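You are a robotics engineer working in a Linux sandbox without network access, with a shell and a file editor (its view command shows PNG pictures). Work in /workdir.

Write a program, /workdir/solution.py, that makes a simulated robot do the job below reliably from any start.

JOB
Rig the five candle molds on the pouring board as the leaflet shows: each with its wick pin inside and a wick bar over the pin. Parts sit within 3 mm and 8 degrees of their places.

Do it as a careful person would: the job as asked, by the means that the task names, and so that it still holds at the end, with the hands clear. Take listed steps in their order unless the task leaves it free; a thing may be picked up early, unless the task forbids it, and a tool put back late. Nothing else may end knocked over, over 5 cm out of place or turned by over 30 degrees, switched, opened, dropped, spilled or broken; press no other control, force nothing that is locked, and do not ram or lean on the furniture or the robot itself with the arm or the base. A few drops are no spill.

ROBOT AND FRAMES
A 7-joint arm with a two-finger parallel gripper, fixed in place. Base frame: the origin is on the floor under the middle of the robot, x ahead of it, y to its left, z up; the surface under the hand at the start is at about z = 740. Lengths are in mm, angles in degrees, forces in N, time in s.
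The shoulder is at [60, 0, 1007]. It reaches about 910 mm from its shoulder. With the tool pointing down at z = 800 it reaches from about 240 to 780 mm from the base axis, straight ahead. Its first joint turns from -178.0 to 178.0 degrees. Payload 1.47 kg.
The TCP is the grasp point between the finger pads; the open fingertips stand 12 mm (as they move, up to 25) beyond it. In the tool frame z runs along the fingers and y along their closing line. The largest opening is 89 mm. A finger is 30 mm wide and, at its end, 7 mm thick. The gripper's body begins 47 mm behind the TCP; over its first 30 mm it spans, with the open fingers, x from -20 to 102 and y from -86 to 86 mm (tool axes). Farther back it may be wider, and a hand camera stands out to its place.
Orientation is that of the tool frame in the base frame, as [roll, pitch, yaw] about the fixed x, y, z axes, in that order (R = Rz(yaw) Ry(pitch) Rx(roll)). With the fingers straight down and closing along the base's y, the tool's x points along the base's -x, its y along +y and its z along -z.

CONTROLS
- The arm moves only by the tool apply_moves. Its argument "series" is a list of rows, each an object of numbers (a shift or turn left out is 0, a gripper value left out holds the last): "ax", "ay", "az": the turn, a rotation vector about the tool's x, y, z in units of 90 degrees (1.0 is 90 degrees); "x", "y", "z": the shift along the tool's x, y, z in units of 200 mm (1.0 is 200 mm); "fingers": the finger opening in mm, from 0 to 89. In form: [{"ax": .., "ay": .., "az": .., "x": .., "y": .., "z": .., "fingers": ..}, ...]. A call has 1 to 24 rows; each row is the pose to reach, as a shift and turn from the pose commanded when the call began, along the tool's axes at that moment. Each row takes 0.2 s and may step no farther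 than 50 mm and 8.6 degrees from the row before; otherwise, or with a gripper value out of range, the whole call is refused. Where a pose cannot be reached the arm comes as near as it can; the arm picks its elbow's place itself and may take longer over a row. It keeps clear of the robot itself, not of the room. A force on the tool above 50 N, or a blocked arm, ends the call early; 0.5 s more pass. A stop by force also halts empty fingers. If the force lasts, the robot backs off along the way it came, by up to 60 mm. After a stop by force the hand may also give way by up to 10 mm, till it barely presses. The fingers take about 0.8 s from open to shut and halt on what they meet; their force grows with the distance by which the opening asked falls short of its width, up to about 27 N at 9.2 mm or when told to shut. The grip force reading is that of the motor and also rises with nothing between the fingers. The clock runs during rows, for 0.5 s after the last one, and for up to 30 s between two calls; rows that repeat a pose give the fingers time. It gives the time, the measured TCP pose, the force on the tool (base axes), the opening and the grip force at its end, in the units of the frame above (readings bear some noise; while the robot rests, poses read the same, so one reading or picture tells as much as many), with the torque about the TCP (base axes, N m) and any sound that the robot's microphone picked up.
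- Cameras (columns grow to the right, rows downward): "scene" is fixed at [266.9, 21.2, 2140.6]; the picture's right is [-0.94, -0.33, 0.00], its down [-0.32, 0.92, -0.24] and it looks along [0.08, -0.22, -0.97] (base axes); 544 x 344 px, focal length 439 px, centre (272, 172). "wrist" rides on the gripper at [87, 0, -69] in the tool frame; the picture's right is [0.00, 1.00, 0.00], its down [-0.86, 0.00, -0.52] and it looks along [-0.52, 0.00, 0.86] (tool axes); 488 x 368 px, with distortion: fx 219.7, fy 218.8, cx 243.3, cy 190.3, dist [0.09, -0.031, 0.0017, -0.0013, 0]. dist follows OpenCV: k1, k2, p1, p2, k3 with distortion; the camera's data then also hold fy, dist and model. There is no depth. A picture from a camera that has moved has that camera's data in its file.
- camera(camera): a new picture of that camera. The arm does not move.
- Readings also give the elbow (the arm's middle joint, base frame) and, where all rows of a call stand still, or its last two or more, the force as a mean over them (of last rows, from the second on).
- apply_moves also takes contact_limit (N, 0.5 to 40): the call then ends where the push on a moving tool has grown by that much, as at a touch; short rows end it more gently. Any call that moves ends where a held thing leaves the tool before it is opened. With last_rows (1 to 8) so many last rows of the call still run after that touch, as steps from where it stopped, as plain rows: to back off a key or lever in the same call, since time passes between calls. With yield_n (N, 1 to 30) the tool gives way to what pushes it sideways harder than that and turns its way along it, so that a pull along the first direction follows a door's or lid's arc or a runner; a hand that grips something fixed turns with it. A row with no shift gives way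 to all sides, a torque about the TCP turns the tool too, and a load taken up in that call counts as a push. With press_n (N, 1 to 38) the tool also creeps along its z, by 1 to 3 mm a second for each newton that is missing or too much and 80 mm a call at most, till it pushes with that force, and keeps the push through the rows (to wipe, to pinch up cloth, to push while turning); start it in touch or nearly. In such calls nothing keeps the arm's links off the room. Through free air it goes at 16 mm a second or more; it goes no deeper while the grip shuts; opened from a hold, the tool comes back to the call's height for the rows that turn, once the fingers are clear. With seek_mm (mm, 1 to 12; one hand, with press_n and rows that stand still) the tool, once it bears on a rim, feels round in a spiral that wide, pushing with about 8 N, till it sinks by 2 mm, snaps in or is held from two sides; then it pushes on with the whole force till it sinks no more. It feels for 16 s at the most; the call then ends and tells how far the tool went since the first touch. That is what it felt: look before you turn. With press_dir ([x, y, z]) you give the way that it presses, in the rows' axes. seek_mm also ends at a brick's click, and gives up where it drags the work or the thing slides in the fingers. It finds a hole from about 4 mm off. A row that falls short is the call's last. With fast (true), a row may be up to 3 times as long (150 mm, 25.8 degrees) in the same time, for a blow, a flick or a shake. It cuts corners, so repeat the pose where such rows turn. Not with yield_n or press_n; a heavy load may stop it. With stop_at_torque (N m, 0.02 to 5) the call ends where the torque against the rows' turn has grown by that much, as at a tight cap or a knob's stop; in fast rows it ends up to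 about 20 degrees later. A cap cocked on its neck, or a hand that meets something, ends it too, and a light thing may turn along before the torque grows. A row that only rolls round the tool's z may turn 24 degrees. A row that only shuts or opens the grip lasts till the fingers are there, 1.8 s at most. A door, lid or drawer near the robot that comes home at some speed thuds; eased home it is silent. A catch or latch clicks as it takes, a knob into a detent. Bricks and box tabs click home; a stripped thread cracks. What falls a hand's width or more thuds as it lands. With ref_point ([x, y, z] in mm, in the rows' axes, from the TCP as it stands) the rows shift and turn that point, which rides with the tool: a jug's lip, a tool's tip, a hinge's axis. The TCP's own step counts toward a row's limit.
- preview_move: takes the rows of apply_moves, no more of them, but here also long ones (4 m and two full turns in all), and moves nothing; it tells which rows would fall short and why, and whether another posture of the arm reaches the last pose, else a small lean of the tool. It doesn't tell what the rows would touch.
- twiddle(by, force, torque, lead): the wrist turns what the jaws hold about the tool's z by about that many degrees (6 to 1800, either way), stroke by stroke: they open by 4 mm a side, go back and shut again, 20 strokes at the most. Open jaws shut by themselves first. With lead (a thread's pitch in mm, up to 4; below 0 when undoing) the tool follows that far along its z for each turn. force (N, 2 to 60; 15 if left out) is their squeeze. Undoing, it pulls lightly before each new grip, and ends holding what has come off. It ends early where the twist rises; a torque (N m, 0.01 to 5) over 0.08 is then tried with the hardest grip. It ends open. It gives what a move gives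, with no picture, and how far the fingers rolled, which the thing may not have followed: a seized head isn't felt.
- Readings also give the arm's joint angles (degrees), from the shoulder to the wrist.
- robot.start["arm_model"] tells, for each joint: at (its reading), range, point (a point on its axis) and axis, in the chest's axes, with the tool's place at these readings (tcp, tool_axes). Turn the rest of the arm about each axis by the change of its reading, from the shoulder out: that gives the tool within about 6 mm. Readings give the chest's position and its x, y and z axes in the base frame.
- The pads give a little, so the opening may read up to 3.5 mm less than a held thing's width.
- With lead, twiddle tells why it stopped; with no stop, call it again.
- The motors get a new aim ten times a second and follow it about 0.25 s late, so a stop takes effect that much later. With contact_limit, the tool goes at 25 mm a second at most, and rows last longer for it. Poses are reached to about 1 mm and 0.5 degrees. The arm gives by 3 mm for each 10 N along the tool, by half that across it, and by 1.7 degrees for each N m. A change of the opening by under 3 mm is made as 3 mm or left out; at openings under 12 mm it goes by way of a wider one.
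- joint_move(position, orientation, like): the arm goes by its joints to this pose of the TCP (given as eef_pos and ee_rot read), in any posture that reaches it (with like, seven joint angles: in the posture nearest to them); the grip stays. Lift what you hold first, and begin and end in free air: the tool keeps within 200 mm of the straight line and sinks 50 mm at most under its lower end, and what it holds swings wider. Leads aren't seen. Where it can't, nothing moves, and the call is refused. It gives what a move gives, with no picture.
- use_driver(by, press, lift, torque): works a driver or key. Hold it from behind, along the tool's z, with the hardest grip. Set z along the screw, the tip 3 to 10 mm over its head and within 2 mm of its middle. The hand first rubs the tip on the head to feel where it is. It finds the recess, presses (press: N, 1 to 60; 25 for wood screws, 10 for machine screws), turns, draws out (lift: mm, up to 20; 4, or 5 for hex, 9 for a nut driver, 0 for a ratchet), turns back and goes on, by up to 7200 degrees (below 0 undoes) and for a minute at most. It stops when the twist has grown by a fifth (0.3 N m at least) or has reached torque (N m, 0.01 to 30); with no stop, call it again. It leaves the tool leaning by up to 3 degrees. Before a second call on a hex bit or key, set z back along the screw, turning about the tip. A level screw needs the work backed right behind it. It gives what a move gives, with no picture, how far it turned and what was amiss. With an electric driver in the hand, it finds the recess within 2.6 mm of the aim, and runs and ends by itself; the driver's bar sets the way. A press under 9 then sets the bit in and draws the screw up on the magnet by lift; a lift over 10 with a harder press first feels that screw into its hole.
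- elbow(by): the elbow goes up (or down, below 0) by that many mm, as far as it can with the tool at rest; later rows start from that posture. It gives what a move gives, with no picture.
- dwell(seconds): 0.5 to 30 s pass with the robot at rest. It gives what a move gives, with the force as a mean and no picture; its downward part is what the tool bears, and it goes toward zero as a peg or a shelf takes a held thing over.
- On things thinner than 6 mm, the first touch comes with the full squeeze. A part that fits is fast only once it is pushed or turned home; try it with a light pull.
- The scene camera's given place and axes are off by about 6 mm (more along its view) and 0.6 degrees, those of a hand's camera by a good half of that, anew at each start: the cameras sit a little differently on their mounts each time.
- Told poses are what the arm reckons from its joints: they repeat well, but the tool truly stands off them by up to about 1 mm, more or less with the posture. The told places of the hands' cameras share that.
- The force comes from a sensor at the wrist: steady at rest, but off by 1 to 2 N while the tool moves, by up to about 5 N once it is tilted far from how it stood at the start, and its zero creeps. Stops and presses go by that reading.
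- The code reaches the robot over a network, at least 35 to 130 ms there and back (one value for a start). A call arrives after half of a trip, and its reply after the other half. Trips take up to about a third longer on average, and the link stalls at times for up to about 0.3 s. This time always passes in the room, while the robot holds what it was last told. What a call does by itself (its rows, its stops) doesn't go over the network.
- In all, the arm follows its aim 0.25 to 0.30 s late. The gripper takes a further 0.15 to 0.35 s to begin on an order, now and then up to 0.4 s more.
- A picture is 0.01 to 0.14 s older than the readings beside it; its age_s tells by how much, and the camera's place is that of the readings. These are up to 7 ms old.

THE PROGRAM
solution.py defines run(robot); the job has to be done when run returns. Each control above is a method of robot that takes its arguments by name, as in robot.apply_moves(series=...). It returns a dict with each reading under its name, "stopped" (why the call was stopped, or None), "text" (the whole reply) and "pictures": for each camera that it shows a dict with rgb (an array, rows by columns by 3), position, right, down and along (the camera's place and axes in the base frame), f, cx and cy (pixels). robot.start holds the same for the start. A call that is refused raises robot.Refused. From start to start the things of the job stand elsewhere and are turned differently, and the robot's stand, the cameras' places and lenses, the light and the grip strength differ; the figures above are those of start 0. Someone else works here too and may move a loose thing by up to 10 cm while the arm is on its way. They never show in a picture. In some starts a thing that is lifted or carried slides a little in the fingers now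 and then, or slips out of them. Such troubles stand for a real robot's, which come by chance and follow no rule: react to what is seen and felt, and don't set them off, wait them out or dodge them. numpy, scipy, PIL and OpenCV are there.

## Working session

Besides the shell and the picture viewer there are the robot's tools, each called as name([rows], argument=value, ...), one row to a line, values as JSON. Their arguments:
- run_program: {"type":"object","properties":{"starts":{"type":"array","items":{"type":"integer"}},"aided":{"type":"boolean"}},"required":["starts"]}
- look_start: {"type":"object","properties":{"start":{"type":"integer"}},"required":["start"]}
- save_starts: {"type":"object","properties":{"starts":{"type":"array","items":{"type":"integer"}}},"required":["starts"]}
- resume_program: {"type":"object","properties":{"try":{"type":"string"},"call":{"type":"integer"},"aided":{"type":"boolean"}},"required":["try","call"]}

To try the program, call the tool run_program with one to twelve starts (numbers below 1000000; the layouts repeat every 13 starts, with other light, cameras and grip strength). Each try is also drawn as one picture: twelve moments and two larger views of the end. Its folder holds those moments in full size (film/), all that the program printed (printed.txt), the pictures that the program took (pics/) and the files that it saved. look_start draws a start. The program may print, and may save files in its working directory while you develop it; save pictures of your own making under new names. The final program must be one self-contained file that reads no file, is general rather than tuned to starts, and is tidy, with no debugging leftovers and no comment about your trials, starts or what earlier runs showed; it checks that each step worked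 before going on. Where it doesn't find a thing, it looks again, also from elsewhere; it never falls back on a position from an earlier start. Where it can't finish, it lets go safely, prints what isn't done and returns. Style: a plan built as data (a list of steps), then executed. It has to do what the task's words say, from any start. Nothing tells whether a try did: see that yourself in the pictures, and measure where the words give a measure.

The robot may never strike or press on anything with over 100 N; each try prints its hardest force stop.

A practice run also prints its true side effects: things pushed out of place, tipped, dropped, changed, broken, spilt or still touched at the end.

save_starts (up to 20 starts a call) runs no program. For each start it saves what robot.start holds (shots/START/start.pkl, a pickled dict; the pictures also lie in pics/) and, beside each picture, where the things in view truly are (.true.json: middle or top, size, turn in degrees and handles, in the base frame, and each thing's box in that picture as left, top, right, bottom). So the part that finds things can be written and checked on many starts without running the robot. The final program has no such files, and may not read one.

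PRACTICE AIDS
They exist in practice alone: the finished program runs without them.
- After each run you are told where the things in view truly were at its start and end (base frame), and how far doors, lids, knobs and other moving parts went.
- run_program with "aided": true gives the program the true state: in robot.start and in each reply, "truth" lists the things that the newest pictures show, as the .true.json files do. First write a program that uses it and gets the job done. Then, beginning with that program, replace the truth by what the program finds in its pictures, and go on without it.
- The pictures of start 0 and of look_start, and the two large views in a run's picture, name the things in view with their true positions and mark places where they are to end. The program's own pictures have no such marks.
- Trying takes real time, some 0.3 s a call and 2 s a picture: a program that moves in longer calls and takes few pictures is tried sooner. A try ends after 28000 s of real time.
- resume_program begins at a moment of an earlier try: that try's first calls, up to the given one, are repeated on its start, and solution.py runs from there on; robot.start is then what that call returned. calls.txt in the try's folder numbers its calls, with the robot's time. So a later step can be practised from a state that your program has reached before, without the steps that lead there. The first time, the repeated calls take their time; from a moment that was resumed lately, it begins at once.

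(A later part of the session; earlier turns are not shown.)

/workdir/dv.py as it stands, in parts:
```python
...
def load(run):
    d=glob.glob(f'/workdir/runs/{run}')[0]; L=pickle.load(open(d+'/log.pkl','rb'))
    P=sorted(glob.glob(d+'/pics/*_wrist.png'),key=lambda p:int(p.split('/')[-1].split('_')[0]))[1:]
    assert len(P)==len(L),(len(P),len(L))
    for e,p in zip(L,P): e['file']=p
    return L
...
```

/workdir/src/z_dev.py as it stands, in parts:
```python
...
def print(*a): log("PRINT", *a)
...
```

```bash
cd /workdir; cat src/g_job.py
```

```text
# ------------------------------------------------------------------------------------------------
# The job
# ------------------------------------------------------------------------------------------------

BOARD_VIEWS = [(-90, 0), (-90, -25), (0, 0), (0, 25), (90, 0), (90, 25)]        # twist, lean
TABLE_PLACES = [(-300, 170), (0, 170), (300, 170), (300, -60), (0, -60), (-300, -60)]
SEARCH_PLACES = [*product(range(-440, 441, 220), (-90, 110, 300)), (-330, -240), (330, -240)]
NUDGES = [(0, 0), (0, 0), (1.5, 0), (-1.5, 0), (0, 1.5), (0, -1.5)]


class Job:
    """The things that the robot can do, and what it has learnt so far."""

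    def __init__(self, robot):
        self.robot, self.arm = robot, Arm(robot)
        self.bench = self.planner = None
        self.part = self.grasp = None       # what is in the hand
        self.doubts = []                    # places at which things may not be as listed
        self.cramped = []                   # parts that have to be moved before the rigging
        self.searches = 0                   # searches of the whole table since the last find
        self.upset = self.inspected = False

    # ---- Looking

    def survey(self):
        """Finds the board, the leaflet and the parts, and learns how the hand's camera sits."""
        arm = self.arm
        arm.mount = np.eye(4)
        scene = View(self.robot.camera(camera="scene")["pictures"]["scene"])
        board = guess_board(scene, arm.shoulder, 900, 6)[1]
        first = arm.viewpoint(board[:3, 3], 360, 0, 10, 10)
        arm.unwind(first)
        arm.move(first, opening=0)
        views = [arm.look()]
        guess = guess_board(views[0], board[:3, 3], 350, 3)[1]
        fit = max((fit_board(views[0], guess @ level(0, 0, 0, yaw)) for yaw in (0, 180)),
                  key=lambda fit: fit.support)
        if fit.support < 0.3:
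            arm.unwind(level(0, 0, 0, 50) @ arm.rest_pose(TABLE_ABOUT + 100))
            raise Trouble("the board is not in view")
        board = fit.pose
        tools = [arm.viewpoint(board[:3, 3] + UP * 30, 230, *angles, 20) for angles in BOARD_VIEWS]
        tools += [arm.viewpoint(apply(board, [x, y, 0]), 330, 0, 20, 20) for x, y in TABLE_PLACES]
        for tool in tools:
            if arm.is_wound(60):
                rest = arm.rest_pose(board[2, 3])
                with suppress(Stalled):
                    arm.move(rest)
                arm.unwind(rest)
            with suppress(Stalled):
                arm.move(tool)
            views.append(arm.look())
        fits = [(view, fit_board(view, board)) for view in views]
        fits = [(view, fit.pose) for view, fit in fits if fit.support > 0.45 and fit.seen > 0.3]
        if len(fits) < 4:
            raise Trouble("the board does not show clearly")
        arm.mount, board = calibrate(*zip(*fits))
        for view in views:
            view.camera = view.told @ arm.mount
        leaflet = find_leaflet(views[-3:], board)
        if leaflet is None:
            raise Trouble("the leaflet is not in view")
        self.bench = Bench(board, leaflet)
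        self.planner = Planner(arm, self.bench)
        for view in views[-6:]:
            self.bench.note(view, 1.0)
        self.cramped = [part for part in self.bench.loose
                        if part.kind != "pin" and self.planner.is_cramped(part)]

    def look_around(self, point, least):
        """Looks at a place from several sides and brings the lists of parts up to date."""
        views, centre = [], np.r_[point[:2], self.bench.table + 20]
        for tool in self.planner.viewpoints(centre):
            with suppress(Trouble):
                self.travel(tool, 0)
                views.append(self.arm.look())
        return self.bench.review(views, centre, least) if len(views) > 1 else []

    def look_over(self, places, least):
        """Looks at places, and wherever they lead, until there is nothing more to look for."""
        seen, most = [], len(places) + 5
        while places and len(seen) < most:
            seen.append(places.pop(0))
            leads = self.look_around(seen[-1], least)
            if self.bench.fallen or not self.bench.missing:
                self.searches = 0
                return
            places[:0] = [lead for lead in leads
                          if min(np.linalg.norm((lead - place)[:2]) for place in seen) > 50]

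    def take_stock(self):
        self.look_over([self.doubts.pop()], SURE_SCORE)

    def search_table(self):
        """Looks all over the table for missing parts; each time it makes do with less."""
        places = list(apply(self.bench.board, [(x, y, 0) for x, y in SEARCH_PLACES]))
        places.sort(key=lambda place: np.linalg.norm(place - self.arm.tool[:3, 3]))
        self.searches += 1
        self.look_over(places, SURE_SCORE - 0.12 * (self.searches - 1))

    def inspect(self):
        """Looks over the finished board."""
        self.inspected = True
        self.doubts += [apply(self.bench.board, [x, 0, 0]) for x in (90, -90)]

    # ---- Handling

    def travel(self, target, opening=None, into_slot=False):
        """Goes to a pose in free air, unwinding the arm on the way if it needs that."""
        arm, held = self.arm, self.part and carried(self.part.kind, self.grasp)
        width = max(opening or 0, arm.opening)
        if arm.is_wound(100 if self.part else 45):
            rest = arm.rest_pose(self.bench.table)
            with suppress(Stalled):
                arm.move(*self.planner.route(rest, width, held))
            arm.unwind(rest)
        arm.move(*self.planner.route(target, width, held, into_slot), opening=opening)

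    def choose(self, parts, slot=None):
        """The part that is easiest to take, and its grasp."""
        options = [(*self.planner.best_grasp(part, slot), part) for part in parts]
        _, grasp, part = min(options, key=lambda option: option[0], default=(0, None, None))
        return part, grasp

    def confirm(self, part, grasp):
        """Looks at a standing part from above, and returns it as it truly stands."""
        self.travel(self.planner.raised(grasp.tool), 70)
        view, bench = self.arm.look(), self.bench
        bench.forget(part)
        gone = bench.check([view])
        bench.note(view)
        self.doubts += [other.middle for other in gone if other.kind in bench.missing]
        for found in bench.loose:
            if found.kind == part.kind and found.overlaps(part):
                if part.kind != "bar" or hole_shows(view, found.pose):
                    return found
                bench.forget(found)
        raise Trouble(f"the {part.kind} is not as it was seen")

    def fit_in_fingers(self, part, yaws=(0,)):
        view = self.arm.look()
        free = view.free if part.kind == "pin" else view.whole
        return max((fit_standing(view, part.kind, part.pose @ level(0, 0, 0, yaw), free)
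                    for yaw in yaws), key=lambda fit: fit.support)

    def pick(self, part, grasp, slot=None):
        """Takes a part and lifts it."""
        arm, upright = self.arm, not part.fallen
        if upright and part in self.bench.loose:
            part, grasp = self.choose([self.confirm(part, grasp)], slot)
        if grasp is None:
            raise Trouble(f"the {part.kind} can't be taken")
        tool = grasp.tool
        above = shifted(tool, 48 * unit(UP - tool[:3, 1] * tool[2, 1]))
        self.travel(self.planner.raised(above), grasp.opening)
        if arm.feel(above, tool, force=6) > 3:
            self.planner.failures.append(tool)
            raise Trouble(f"the hand met something above the {part.kind}")
        if upright and (fit := self.fit_in_fingers(part)).support < 0.3 < fit.seen:
            self.bench.forget(part)
            raise Trouble(f"the {part.kind} is not between the fingers")
        arm.grip(0)
        self.bench.forget(part)
        if arm.opening < 0.4 * grasp.width or arm.opening > grasp.width + 6:
            self.planner.failures.append(tool)
            raise Trouble(f"the fingers did not close on the {part.kind}")
        part.pose = tool @ inverse(grasp.grip)
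        if upright:
            fit = self.fit_in_fingers(part, (0,) if grasp.snug else range(-45, 46, 5))
            part.pose = fit.pose if fit.support > 0.4 else part.pose
        self.part = part
        self.grasp = grasp._replace(grip=inverse(part.pose) @ arm.tool, width=arm.opening)
        arm.move(self.planner.raised(arm.tool, carried(part.kind, self.grasp)), step=20)

    def is_holding(self):
        return self.part is not None and self.arm.opening > max(self.grasp.width / 2, 2)

    def watch(self):
        """Looks how the upright part sits in the fingers now, and returns its pose."""
        arm = self.arm
        if not self.is_holding():
            raise Trouble(f"the {self.part.kind} slipped out")
        view, expected = arm.look(), arm.tool @ inverse(self.grasp.grip)
        fit = fit_held(view, self.part.kind, expected)
        slid = np.linalg.norm(view.project(fit.pose[:3, 3]) - view.project(expected[:3, 3]))
        if fit.support > 0.45 and slid > (2.2 if self.part.kind == "bar" else 0.7):
            self.grasp = self.grasp._replace(grip=inverse(fit.pose) @ arm.tool)
        return arm.tool @ inverse(self.grasp.grip)

    def lower(self, goal, floor):
        """Lowers the held part until it bears, with the fingertips above a floor."""
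        tool = goal @ self.grasp.grip
        depth = min(10, lowest(tool, self.arm.opening) - floor - 1.2)
        force = 9 if self.part.kind in SEATS else 4
        return self.arm.feel(shifted(tool, -UP * depth), step=1.2, force=force) - depth

    def release(self):
        """Opens the fingers a little, rises, and opens them wide."""
        arm = self.arm
        narrow = self.part is not None and self.part.kind == "bar"
        self.part = self.grasp = None
        arm.grip(arm.opening + RELEASE + (-2 if narrow else 2))
        arm.move(self.planner.raised(arm.tool), step=15)
        arm.move(shifted(arm.tool, UP * 25), opening=70)

    def put_in(self, slot, goal):
        """Puts the held part in its slot and checks that it sits there."""
        arm, bench, kind = self.arm, self.bench, slot.kind
        gap = {"bar": 28, "pin": 11}.get(kind, 15)
        self.travel(self.planner.raised(goal @ self.grasp.grip, carried(kind, self.grasp)), None, True)
        self.watch()
        for nudge in NUDGES:
            aim = shifted(goal, (*nudge, 0))
            arm.feel(shifted(aim @ self.grasp.grip, UP * gap))
            self.watch()
            arm.move(shifted(aim @ self.grasp.grip, UP * gap), step=10)
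            self.lower(aim, goal[2, 3])
            height = self.watch()[2, 3] - goal[2, 3]
            if height < 3.8:
                break
            arm.move(shifted(arm.tool, UP * max(gap - height, 4)), step=10)
        else:
            raise Trouble(f"the {kind} does not go in")
        self.release()
        bench.rigged[slot] = Part(kind, goal)
        self.inspected = False
        self.doubts += [part.middle for part in bench.check([arm.look()])]

    def set_down(self):
        """Sets the held part down on a free spot, upright if the grasp allows that."""
        arm, bench, part = self.arm, self.bench, self.part
        goal = self.planner.spot_goal(part, self.grasp, self.planner.spots(part))[1]
        if goal is None:
            raise Trouble(f"there is no free spot for the {part.kind}")
        self.travel(self.planner.raised(goal @ self.grasp.grip, carried(part.kind, self.grasp)))
        if not part.fallen:
            self.watch()
        if arm.feel(shifted(goal @ self.grasp.grip, UP * 10)) < 2:
            self.lower(goal, bench.table)
        self.release()
        if part.fallen:
            self.doubts.append(goal[:3, 3])
        else:
            bench.loose.append(Part(part.kind, level(*goal[:2, 3], bench.table, bearing(goal[:3, 0]))))

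    # ---- Steps

    def rig(self, slot):
        """Brings a part to a slot; by way of a free spot if one grasp won't do."""
        parts = [part for part in self.bench.loose if part.kind == slot.kind]
        part, grasp = self.choose(parts, slot)
        if grasp is None:
            self.clear_around(part)
            return
        self.pick(part, grasp, slot)
        cost, goal = self.planner.slot_goal(self.part, self.grasp, slot)
        if self.grasp.snug and cost < REGRASP_COST + 8:
            self.put_in(slot, goal)
        else:
            self.set_down()

    def move_aside(self, part):
        """Brings a part to a free spot. Tells whether it could be taken."""
        grasp = self.planner.best_grasp(part)[1]
        if grasp is not None:
            if part.fallen or part not in self.bench.loose:
                self.doubts.append(part.middle)
            self.pick(part, grasp)
            self.set_down()
        return grasp is not None

    def clear_around(self, part):
        """Takes away the nearest thing that keeps the hand from a part."""
        bench = self.bench
        others = [other for other in bench.loose if other is not part]
        others += [other for slot, other in bench.rigged.items() if not bench.is_covered(slot)]
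        gaps = [np.linalg.norm(other.points[:, None, :2] - part.points[:, :2], axis=2).min()
                for other in others]
        if not any(self.move_aside(others[k]) for k in np.argsort(gaps) if gaps[k] < 70):
            raise Trouble(f"the {part.kind} can't be taken")

    def make_room(self):
        """Moves a part out of the way that the rigged board would block."""
        wanted = self.cramped.pop()
        for part in self.bench.loose:
            if part.kind == wanted.kind and part.overlaps(wanted):
                self.move_aside(part)
                return

    def set_upright(self):
        """Picks up a fallen part, the uppermost first."""
        fallen = sorted(self.bench.fallen, key=lambda part: -part.middle[2])
        if not any(self.move_aside(part) for part in fallen):
            self.clear_around(fallen[0])

    def free_hand(self):
        """After a trouble: sets down what is still held, and brings the hand up."""
        self.arm.pause(1.5)
        if self.is_holding():
            held = carried(self.part.kind, self.grasp)
            self.arm.move(self.planner.raised(self.arm.tool, held), step=15)
            self.set_down()
        elif lowest(self.arm.tool, self.arm.opening) < self.bench.table + CARRY - 5:
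            self.release()
        self.part, self.upset = None, False

    def attempt(self, step):
        """Does a step, and notes where it went wrong if it does."""
        try:
            step.act()
        except (Trouble, self.robot.Refused) as trouble:
            print(f"{step.name}: {trouble}")
            if self.bench is not None:
                self.upset = True
                self.doubts.append(self.arm.tool[:3, 3])

    def withdraw(self):
        """Lets go of anything, on whatever is beneath it, and takes the hand away."""
        if self.bench is None:
            return
        with suppress(Trouble, self.robot.Refused):
            if self.is_holding():
                above = lowest(self.arm.tool, self.arm.opening) - self.bench.table
                self.arm.feel(shifted(self.arm.tool, -UP * (above - TIP_GAP)), step=4)
                self.release()
            self.travel(self.arm.viewpoint(apply(self.bench.board, UP * 60), 330, 0, 40, 10), 80)


# A step is due while its test says so, and is tried only so many times.
Step = namedtuple("Step", "name is_due act tries")


def build_plan(job):
    """The steps of the job. The first one that is due is always done next."""
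    def is_open(slot):
        return job.bench.is_open(slot) and any(part.kind == slot.kind for part in job.bench.loose)

    return [
        Step("find the board", lambda: job.bench is None, job.survey, 4),
        Step("free the hand", lambda: job.upset, job.free_hand, 80),
        Step("take stock", lambda: job.doubts, job.take_stock, 120),
        Step("pick up a fallen part", lambda: job.bench.fallen, job.set_upright, 16),
        Step("search the table", lambda: job.bench.missing and job.searches < 3, job.search_table, 9),
        Step("make room", lambda: job.cramped, job.make_room, 6),
        *[Step(f"{slot.kind} in the {slot.seat} seat", partial(is_open, slot),
               partial(job.rig, slot), 6) for slot in SLOTS],
        Step("inspect", lambda: not job.inspected, job.inspect, 4),
    ]


def run(robot):
    job = Job(robot)
    plan, tried = build_plan(job), Counter()
    while step := next((step for step in (plan if job.bench else plan[:1])
                        if tried[step.name] < step.tries and step.is_due()), None):
        tried[step.name] += 1
        job.attempt(step)
    job.withdraw()
    undone = [slot for slot in SLOTS if job.bench is None or slot not in job.bench.rigged]
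    for slot in undone:
        print(f"Not done: {slot.kind} in the {slot.seat} seat.")
    if not undone:
        print("All five molds are rigged.")
```

```bash
cd /workdir; cat src/e_bench.py src/d_arm.py
```

```text
# ------------------------------------------------------------------------------------------------
# What is known of the bench
# ------------------------------------------------------------------------------------------------

def leaflet_surface():
    """Points on the two faces of the leaflet's stand and on its ends."""
    across, up, back = grid((-1, 0, 0), (1, 1, 1), 0.05).T
    shell = (abs(across) > 0.99) | (back < 0.01) | (back > 0.99)
    front = -up * LEAFLET_HEIGHT * np.tan(np.radians(LEAFLET_LEAN))
    depth = front - back * (1 - up) * LEAFLET_DEPTH
    return np.c_[across * LEAFLET_HALF, depth, up * LEAFLET_HEIGHT][shell]


SURE_SCORE, LEAD_SCORE = 0.85, 0.45
CLAMP_BOXES = [((-234, -13, 0), (-208, 13, 9)), ((208, -13, 0), (234, 13, 9))]
BOARD_BOXES = [((-BOARD_HALF[0], -BOARD_HALF[1], 0), (*BOARD_HALF, BOARD_TOP)), *CLAMP_BOXES]
BOARD_SURFACE = np.concatenate([grid(low[:2] + high[2:], high, 6) for low, high in BOARD_BOXES]
                               + [BOARD_EDGES.points])
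LEAFLET_SURFACE = leaflet_surface()

# The place of one part. Slots are listed in the order of the leaflet: pins, molds, bars.
Slot = namedtuple("Slot", "kind seat")
SLOTS = [Slot(kind or seat, seat) for kind in ("pin", None, "bar") for seat in SEATS]


def slots_below(slot):
    return [other for other in SLOTS[:SLOTS.index(slot)] if other.seat == slot.seat]


class Part:
    """A part and its pose. It counts as fallen if it is not upright on the table or in a slot."""

    def __init__(self, kind, matrix, trust=1.0, fallen=False):
        self.kind, self.pose, self.trust, self.fallen = kind, matrix, trust, fallen

    @property
    def points(self):
        return apply(self.pose, surface(self.kind))

    @property
    def middle(self):
        return middle(self.kind, self.pose)

    def overlaps(self, other):
        return overlapping(self.kind, self.pose, other.kind, other.pose)


class Bench:
    """The board, the leaflet, the loose parts, and the parts that are in their slots."""

    def __init__(self, board, leaflet):
        self.board, self.leaflet = board, leaflet
        self.loose, self.rigged = [], {}

    @property
    def table(self):
        return self.board[2, 3]

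    @property
    def parts(self):
        return self.loose + list(self.rigged.values())

    @property
    def fallen(self):
        return [part for part in self.loose if part.fallen]

    @property
    def missing(self):
        """The kinds of the parts whose whereabouts are not known, the large ones first."""
        lack = Counter(slot.kind for slot in SLOTS) - Counter(part.kind for part in self.parts)
        return sorted(lack.elements(), key=lambda kind: (kind not in SEATS, kind))

    def place_of(self, slot):
        """The pose in which the part of a slot has to end."""
        if slot.kind == "bar":
            return self.board @ level(SEATS[slot.seat], 0, SEAT_FLOOR + MOLD_HEIGHT, 90)
        return self.board @ level(SEATS[slot.seat], 0, SEAT_FLOOR)

    def is_open(self, slot):
        return slot not in self.rigged and all(below in self.rigged for below in slots_below(slot))

    def is_covered(self, slot):
        return any(slot in slots_below(other) for other in self.rigged)

    def forget(self, part):
        """Takes a part off the lists, along with what rests on it."""
        gone = {slot for slot, other in self.rigged.items() if other is part}
        self.loose = [other for other in self.loose if other is not part]
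        self.rigged = {slot: other for slot, other in self.rigged.items()
                       if gone.isdisjoint([slot, *slots_below(slot)])}

    def obstacles(self, without=None, seat=None):
        """Points on everything but one part and what is in one seat, each with a radius."""
        parts = self.loose + [part for slot, part in self.rigged.items() if slot.seat != seat]
        groups = [(apply(self.board, BOARD_SURFACE), 1.0), (apply(self.leaflet, LEAFLET_SURFACE), 9.0)]
        groups += [(part.points, 1.5) for part in parts if part is not without]
        return np.concatenate([np.c_[points, np.full(len(points), radius)] for points, radius in groups])

    def on_table(self, point):
        x, y, _ = apply(inverse(self.board), point)
        return WORK_AREA[0][0] < x < WORK_AREA[1][0] and WORK_AREA[0][1] < y < WORK_AREA[1][1]

    def mask(self, view, parts, boxes=()):
        """The pixels that are not taken up by the hand, the leaflet, these parts and these boxes."""
        free = view.free.copy()
        view.cover(free, apply(self.leaflet, LEAFLET_SURFACE * 1.02))
        for part in parts:
            # A pin is not convex: its disc and its shaft are painted one by one.
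            for points in np.split(part.points, [24] if part.kind == "pin" else []):
                view.cover(free, points)
        for box in boxes:
            view.cover(free, apply(self.board, box_corners(*box)))
        return free

    def note(self, view, fading=0.9):
        """Adds the parts that a picture shows standing on the table, or refines their poses."""
        others = self.fallen + list(self.rigged.values())
        below = apply(inverse(self.board), view.eye)
        low = np.maximum(below[:2] - below[2], np.array(WORK_AREA[0]) - 40)
        high = np.minimum(below[:2] + below[2], np.array(WORK_AREA[1]) + 40)
        for part in self.loose:
            part.trust *= fading
        for kind, fit in find_standing(view, self.board, low, high, self.mask(view, others),
                                       self.mask(view, others, BOARD_BOXES)):
            distance = np.linalg.norm(view.eye - fit.pose[:3, 3])
            part = Part(kind, fit.pose, fit.support * fit.seen ** 2 * min(1, 250 / distance))
            rivals = [old for old in self.loose if old.overlaps(part)]
            if self.on_table(part.middle) and all(
                    part.trust > old.trust and not old.fallen for old in rivals):
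                self.loose = [old for old in self.loose if old not in rivals] + [part]

    def shows(self, views, part, slot=None):
        """Whether pictures show an upright part in its pose; in a slot, to the tolerance asked.

        None if no picture has a plain view of it.
        """
        others = self.loose + [other for place, other in self.rigged.items()
                               if slot is None or place.seat != slot.seat]
        boxes, fits = BOARD_BOXES if slot is None and part.kind not in SEATS else [], []
        for view in views:
            sight = view.eye - part.middle
            distance = np.linalg.norm(sight)
            if distance < 380 and angle_between(sight, UP) < 58 and view.sees(part.middle):
                before = [other for other in others if other is not part
                          and np.linalg.norm(view.eye - other.middle) < distance + 20]
                fit = fit_standing(view, part.kind, part.pose, self.mask(view, before, boxes))
                change = inverse(part.pose) @ fit.pose
                if fit.seen > 0.8:
                    fits.append([fit.support, *change[:2, 3], bearing(change[:3, 0])])
        if not fits:
            return None
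        support, x, y, yaw = np.median(fits, axis=0)
        if slot is None:
            return bool(support > 0.35 and np.hypot(x, y) < 5)
        return bool(support > 0.48 and np.hypot(x, y) < 2.5 and abs(yaw) < 6)

    def check(self, views):
        """Forgets the upright parts that the pictures show not to be there. Returns them."""
        entries = [(part, None) for part in self.loose if not part.fallen]
        entries += [(part, slot) for slot, part in self.rigged.items() if not self.is_covered(slot)]
        gone = [part for part, slot in entries if self.shows(views, part, slot) is False]
        for part in gone:
            self.forget(part)
        return gone

    def search(self, views, kind, centre):
        """The likeliest pose of one more part of a kind in these pictures, and its score."""
        alike = {"bar": ["bar"], "pin": ["pin", *SEATS]}.get(kind, SEATS)
        known = [part for part in self.parts if part.kind in alike]
        clues = []
        for view in views:
            area = np.zeros_like(view.free)
            cells = apply(self.board, grid((*WORK_AREA[0], 0), (*WORK_AREA[1], 0), 25))
            view.cover(area, cells[np.linalg.norm(cells - view.eye, axis=1) < 520], 1)
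            free = cv2.erode(self.mask(view, known, CLAMP_BOXES), np.ones((5, 5), np.uint8))
            clues.append(Clues(view, kind, free * area))
        matrix, score = locate(clues, np.r_[centre[:2], self.table], self.obstacles()[:, :3])
        return (rolled_bar(views, matrix) if kind == "bar" else matrix), score

    def admit(self, kind, matrix):
        """Lists a part that was found, as upright on the table or as fallen."""
        part = Part(kind, matrix, fallen=True)
        if tilt_of(kind, matrix) < 10 and part.middle[2] - height_of(kind) / 2 < self.table + 3:
            part = Part(kind, level(*part.middle[:2], self.table, bearing(matrix[:3, 0])))
        self.loose.append(part)

    def review(self, views, centre, least):
        """Brings the lists up to date with pictures from around a point.

        A missing part counts as found from the score least on. Returns the places at which one
        may lie, and which call for a closer look.
        """
        def is_near(point):
            return np.linalg.norm((point - centre)[:2]) < 120

        for part in self.fallen:
            if is_near(part.middle):
                self.forget(part)
        for _ in range(3):
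            for slot in filter(self.is_open, SLOTS):
                part = Part(slot.kind, self.place_of(slot))
                if slot.kind in self.missing and self.shows(views, part, slot):
                    self.rigged[slot] = part
            leads, settled = [], set()
            for kind in self.missing:
                if kind not in settled:
                    matrix, score = self.search(views, kind, centre)
                    point = middle(kind, matrix)
                    if score > least and is_near(point):
                        self.admit(kind, matrix)
                        continue
                    settled.add(kind)
                    if score > LEAD_SCORE:
                        leads.append(point)
            if not self.check(views):
                break
        return leads

# ------------------------------------------------------------------------------------------------
# The arm
# ------------------------------------------------------------------------------------------------

Posture = namedtuple("Posture", "elbow wrist spare")


class Trouble(Exception):
    """A step did not work out."""


class Stalled(Trouble):
    """The arm fell short of a pose, though nothing was in its way."""


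class Arm:
    """Moves the tool through poses, and keeps the newest readings."""

    def __init__(self, robot):
        self.robot, self.reading = robot, robot.start
        model = robot.start["arm_model"]
        joints = np.array(model["point"]) + robot.start["chest position"]
        self.shoulder = joints[1]
        self.upper_arm = np.linalg.norm(joints[3] - joints[1])
        self.forearm = np.linalg.norm(joints[4] - joints[3])
        behind = joints[5] - model["tcp"] - robot.start["chest position"]
        self.wrist_back = -behind @ model["axis"][6]
        self.wrist_aside = np.linalg.norm(np.cross(behind, model["axis"][6]))
        self.mount, self.stalled = np.eye(4), False
        self.camera_place = inverse(self.tool) @ View(robot.start["pictures"]["wrist"]).told

    @property
    def tool(self):
        axes = Rotation.from_euler("xyz", self.reading["ee_rot"], degrees=True).as_matrix()
        return pose(self.reading["eef_pos"], axes)

    @property
    def opening(self):
        return self.reading["gripper_width"]

    def outward(self, point):
        return bearing(point - self.shoulder)

    def coordinates(self, tool):
        """Position, twist from outward, and tilt from straight down: moves are linear in these."""
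        forward = tool[:3, 2]
        tilt = unit(np.array([forward[1], -forward[0], 0])) * angle_between(-UP, forward)
        yaw = bearing(turn(-tilt) @ tool[:3, 0])
        return np.r_[tool[:3, 3], wrap(yaw - self.outward(tool[:3, 3])), turn(UP * -yaw) @ tilt]

    def from_coordinates(self, values):
        yaw = self.outward(values[:3]) + values[3]
        return pose(values[:3], turn(UP * yaw) @ turn(values[4:]) @ DOWNWARD)

    def between(self, start, end, step):
        """Evenly spaced poses after start, up to end."""
        a, b = self.coordinates(start), self.coordinates(end)
        swing = abs(b[3] - a[3] + wrap(self.outward(b[:3]) - self.outward(a[:3])))
        count = int(np.ceil(max(np.linalg.norm(b[:3] - a[:3]) / step,
                                np.hypot(np.linalg.norm(b[4:] - a[4:]), swing) / 6.5, 0.5)))
        return [self.from_coordinates(a + (b - a) * (k + 1) / count) for k in range(count)]

    def through(self, waypoints, step=35.0):
        poses = [self.tool]
        for waypoint in waypoints:
            poses += self.between(poses[-1], waypoint, step)
        return poses[1:]

    def posture(self, tool):
        """Where elbow and wrist are with the elbow up, and how much reach there is to spare."""
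        flange = tool[:3, 3] - self.wrist_back * tool[:3, 2] - self.shoulder
        hinge = heading(bearing(flange) + 90)
        wrist = flange - self.wrist_aside * unit(np.cross(tool[:3, 2], hinge))
        span = np.linalg.norm(wrist)
        cosine = (span ** 2 + self.upper_arm ** 2 - self.forearm ** 2) / (2 * span * self.upper_arm)
        elbow = turn(-hinge * np.degrees(np.arccos(np.clip(cosine, -1, 1)))) @ wrist / span
        return Posture(self.shoulder + self.upper_arm * elbow, self.shoulder + wrist,
                       self.upper_arm + self.forearm - span)

    def run(self, poses, opening=None, **options):
        """Goes through closely spaced poses, as far as the first touch if one is asked for."""
        for first in range(0, len(poses), 24):
            origin, rows = inverse(self.tool), []
            for target in poses[first:first + 24]:
                change = origin @ target
                spin = Rotation.from_matrix(change[:3, :3]).as_rotvec(degrees=True)
                values = np.r_[change[:3, 3] / 200, spin / 90].tolist()
                rows.append(dict(zip(("x", "y", "z", "ax", "ay", "az"), values)))
                if opening is not None:
                    rows[-1]["fingers"] = float(np.clip(opening, 0, 89))
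            self.reading = self.robot.apply_moves(series=rows, **options)
            stopped = self.reading["stopped"]
            if stopped and options and "left the tool" not in stopped:
                return
            if stopped:
                raise Trouble(stopped)
            if np.linalg.norm(self.tool[:3, 3] - target[:3, 3]) > 6:
                self.stalled = True
                raise Stalled("the arm fell short")

    def move(self, *waypoints, step=35.0, opening=None):
        """Goes through waypoints in free air and comes to rest."""
        self.run(self.through(waypoints, step) + [waypoints[-1]], opening)

    def feel(self, *waypoints, step=8.0, force=5.0):
        """Goes through waypoints until it touches something. Tells how far it stayed above the last."""
        self.run(self.through(waypoints, step), contact_limit=force)
        return self.tool[2, 3] - waypoints[-1][2, 3]

    def grip(self, opening):
        self.run([self.tool] * 3, opening)

    def pause(self, seconds):
        self.reading = self.robot.dwell(seconds=seconds)

    def is_wound(self, limit):
        """Whether upper arm or forearm have rolled so far that a joint may run out of range."""
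        upper_arm, _, forearm = self.reading["joint angles"][2:5]
        return self.stalled or abs(upper_arm) > limit or abs(forearm) > limit + 55

    def unwind(self, target):
        """Goes to a pose by the joints, into the posture with the elbow up, if there is a way."""
        like = [self.outward(target[:3, 3]), 10, 0, 95, 0, 75, 0]
        angles = Rotation.from_matrix(target[:3, :3]).as_euler("xyz", degrees=True)
        self.stalled = False
        with suppress(self.robot.Refused):
            self.reading = self.robot.joint_move(position=target[:3, 3].tolist(),
                                                 orientation=angles.tolist(), like=like)

    def rest_pose(self, table):
        """A pose high above the near side of the table, clear of everything."""
        yaw = self.outward(self.tool[:3, 3])
        x, y, _ = self.shoulder + 430 * heading(yaw)
        return pose((x, y, table + 280), leaning(yaw, 0))

    def look(self):
        picture = self.robot.camera(camera="wrist")["pictures"]["wrist"]
        return View(picture, self.mount, self.tool, self.opening)

    def viewpoint(self, point, distance, twist=0.0, lean=0.0, slant=15.0):
        """A tool pose within reach whose camera sees the point slant degrees off the tool's axis."""
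        sight = turn([0, -slant, 0]) @ UP * distance
        for more in range(0, 40, 5):
            axes = leaning(self.outward(point) + twist, lean + more)
            tool = pose(point - axes @ (sight + self.camera_place[:3, 3]), axes)
            if self.posture(tool).spare > 15:
                break
        return tool
```

```bash
cd /workdir; cp v/r5.pkl v/r5_moldbar.pkl; python - <<'E'
import pickle
R=pickle.load(open('v/r5.pkl','rb'))
print('null'); 
for x in sorted([x for x in R if x[5]>30],key=lambda x:-x[6])[:26]: print(x)
print('true low')
for x in sorted([x for x in R if x[5]<=30],key=lambda x:x[6])[:20]: print(x)
print(len([x for x in R if x[5]>30 and x[2]=='bar']))
E
cat r1.py
```

```text
null
('017_start113', 836, 'oval', 4, 113, np.float64(106.0), np.float64(1.97), 7.0)
('016_start106', 40, 'bar', 4, 423, np.float64(369.3), np.float64(0.94), 2.1)
('017_start119', 36, 'bar', 4, 423, np.float64(367.4), np.float64(0.85), 2.0)
('017_start116', 666, 'square', 4, 368, np.float64(254.6), np.float64(0.58), 4.8)
('015_start12', 241, 'diamond', 4, 176, np.float64(214.8), np.float64(0.55), 4.3)
('017_start116', 675, 'square', 4, 254, np.float64(269.8), np.float64(0.52), 4.7)
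('017_start116', 959, 'square', 4, 232, np.float64(271.9), np.float64(0.52), 4.5)
('017_start116', 599, 'square', 4, 181, np.float64(269.0), np.float64(0.41), 4.8)
('017_start116', 655, 'square', 4, 465, np.float64(315.7), np.float64(0.29), 4.3)
('017_start116', 608, 'square', 4, 262, np.float64(284.5), np.float64(0.26), 5.4)
('017_start116', 645, 'square', 4, 471, np.float64(290.5), np.float64(0.09), 5.1)
true low
('017_start113', 806, 'oval', 4, 181, np.float64(0.9), np.float64(0.59), 7.0)
('017_start116', 703, 'square', 4, 230, np.float64(2.4), np.float64(0.65), 4.8)
('017_start116', 1351, 'square', 4, 163, np.float64(0.6), np.float64(0.68), 4.5)
('015_start10', 759, 'oval', 2, 55, np.float64(1.7), np.float64(0.73), 2.3)
('017_start114', 413, 'diamond', 4, 249, np.float64(4.7), np.float64(0.74), 5.2)
('015_start10', 754, 'oval', 2, 39, np.float64(0.5), np.float64(0.74), 3.6)
('016_start111', 165, 'square', 4, 146, np.float64(1.7), np.float64(0.77), 5.0)
('013_start8', 336, 'bar', 4, 267, np.float64(4.0), np.float64(0.78), 1.7)
('015_start10', 749, 'oval', 2, 31, np.float64(1.6), np.float64(0.8), 4.0)
('015_start10', 745, 'oval', 4, 192, np.float64(4.9), np.float64(0.87), 6.1)
('017_start116', 617, 'square', 4, 251, np.float64(0.4), np.float64(0.93), 4.7)
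('015_start11', 859, 'bar', 2, 15, np.float64(1.0), np.float64(0.97), 1.6)
('015_start13', 801, 'diamond', 2, 67, np.float64(1.6), np.float64(1.09), 2.4)
('017_start116', 1252, 'diamond', 4, 217, np.float64(1.7), np.float64(1.14), 4.7)
('017_start116', 1075, 'square', 4, 184, np.float64(0.5), np.float64(1.17), 4.7)
('017_start112', 269, 'round', 4, 2, np.float64(0.7), np.float64(1.19), 7.0)
('017_start116', 1578, 'square', 4, 213, np.float64(1.6), np.float64(1.19), 4.8)
('017_start114', 363, 'oval', 4, 1, np.float64(1.0), np.float64(1.23), 7.0)
('016_start100', 234, 'round', 4, 1, np.float64(0.2), np.float64(1.26), 7.0)
('015_start12', 367, 'hexagon', 4, 2, np.float64(1.3), np.float64(1.27), 3.3)
2
from dv import *
import lib
cap=[]
class C(Clues):
    def __init__(s,*a): super().__init__(*a); cap.append(s)
lib.Clues=C
ims=[];labs=[]
for a in sys.argv[1:]:
    run,n,kind=a.split(':'); c,E=groups(run)[int(n)]
    b=bench_of(E[-1]); V=[view(e) for e in E]
    for p in b.fallen:
        if np.linalg.norm((p.middle-c)[:2])<120: b.forget(p)
    cap.clear(); m,s=b.search(V,kind,c)
    print(a,round(s,2),apply(inverse(b.board),middle(kind,m)),len(things(E[-1])))
    for e,v,cl in zip(E,V,cap):
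        im=rgb(e); draw(im,v,apply(m,surface(kind)),(0,255,255))
        ims.append(im); labs.append(a)
    for e,v,cl in zip(E,V,cap):
        if len(sys.argv)<4: ims.append((np.dstack([cl.colour[...,0]*cl.colour[...,1]]*2+[cl.colour[...,1]*.3])*255).astype(np.uint8)); labs.append('')
sheet(ims,4,'v/a.png',0.85,labs)
```

```bash
cd /workdir; python r1.py 016_start106:40:bar 017_start113:836:oval
```

```text
016_start106:40:bar 0.94 [ 15.97 -65.03  24.32] 15
017_start113:836:oval 1.97 [ 37.38 107.55  20.56] 15
```

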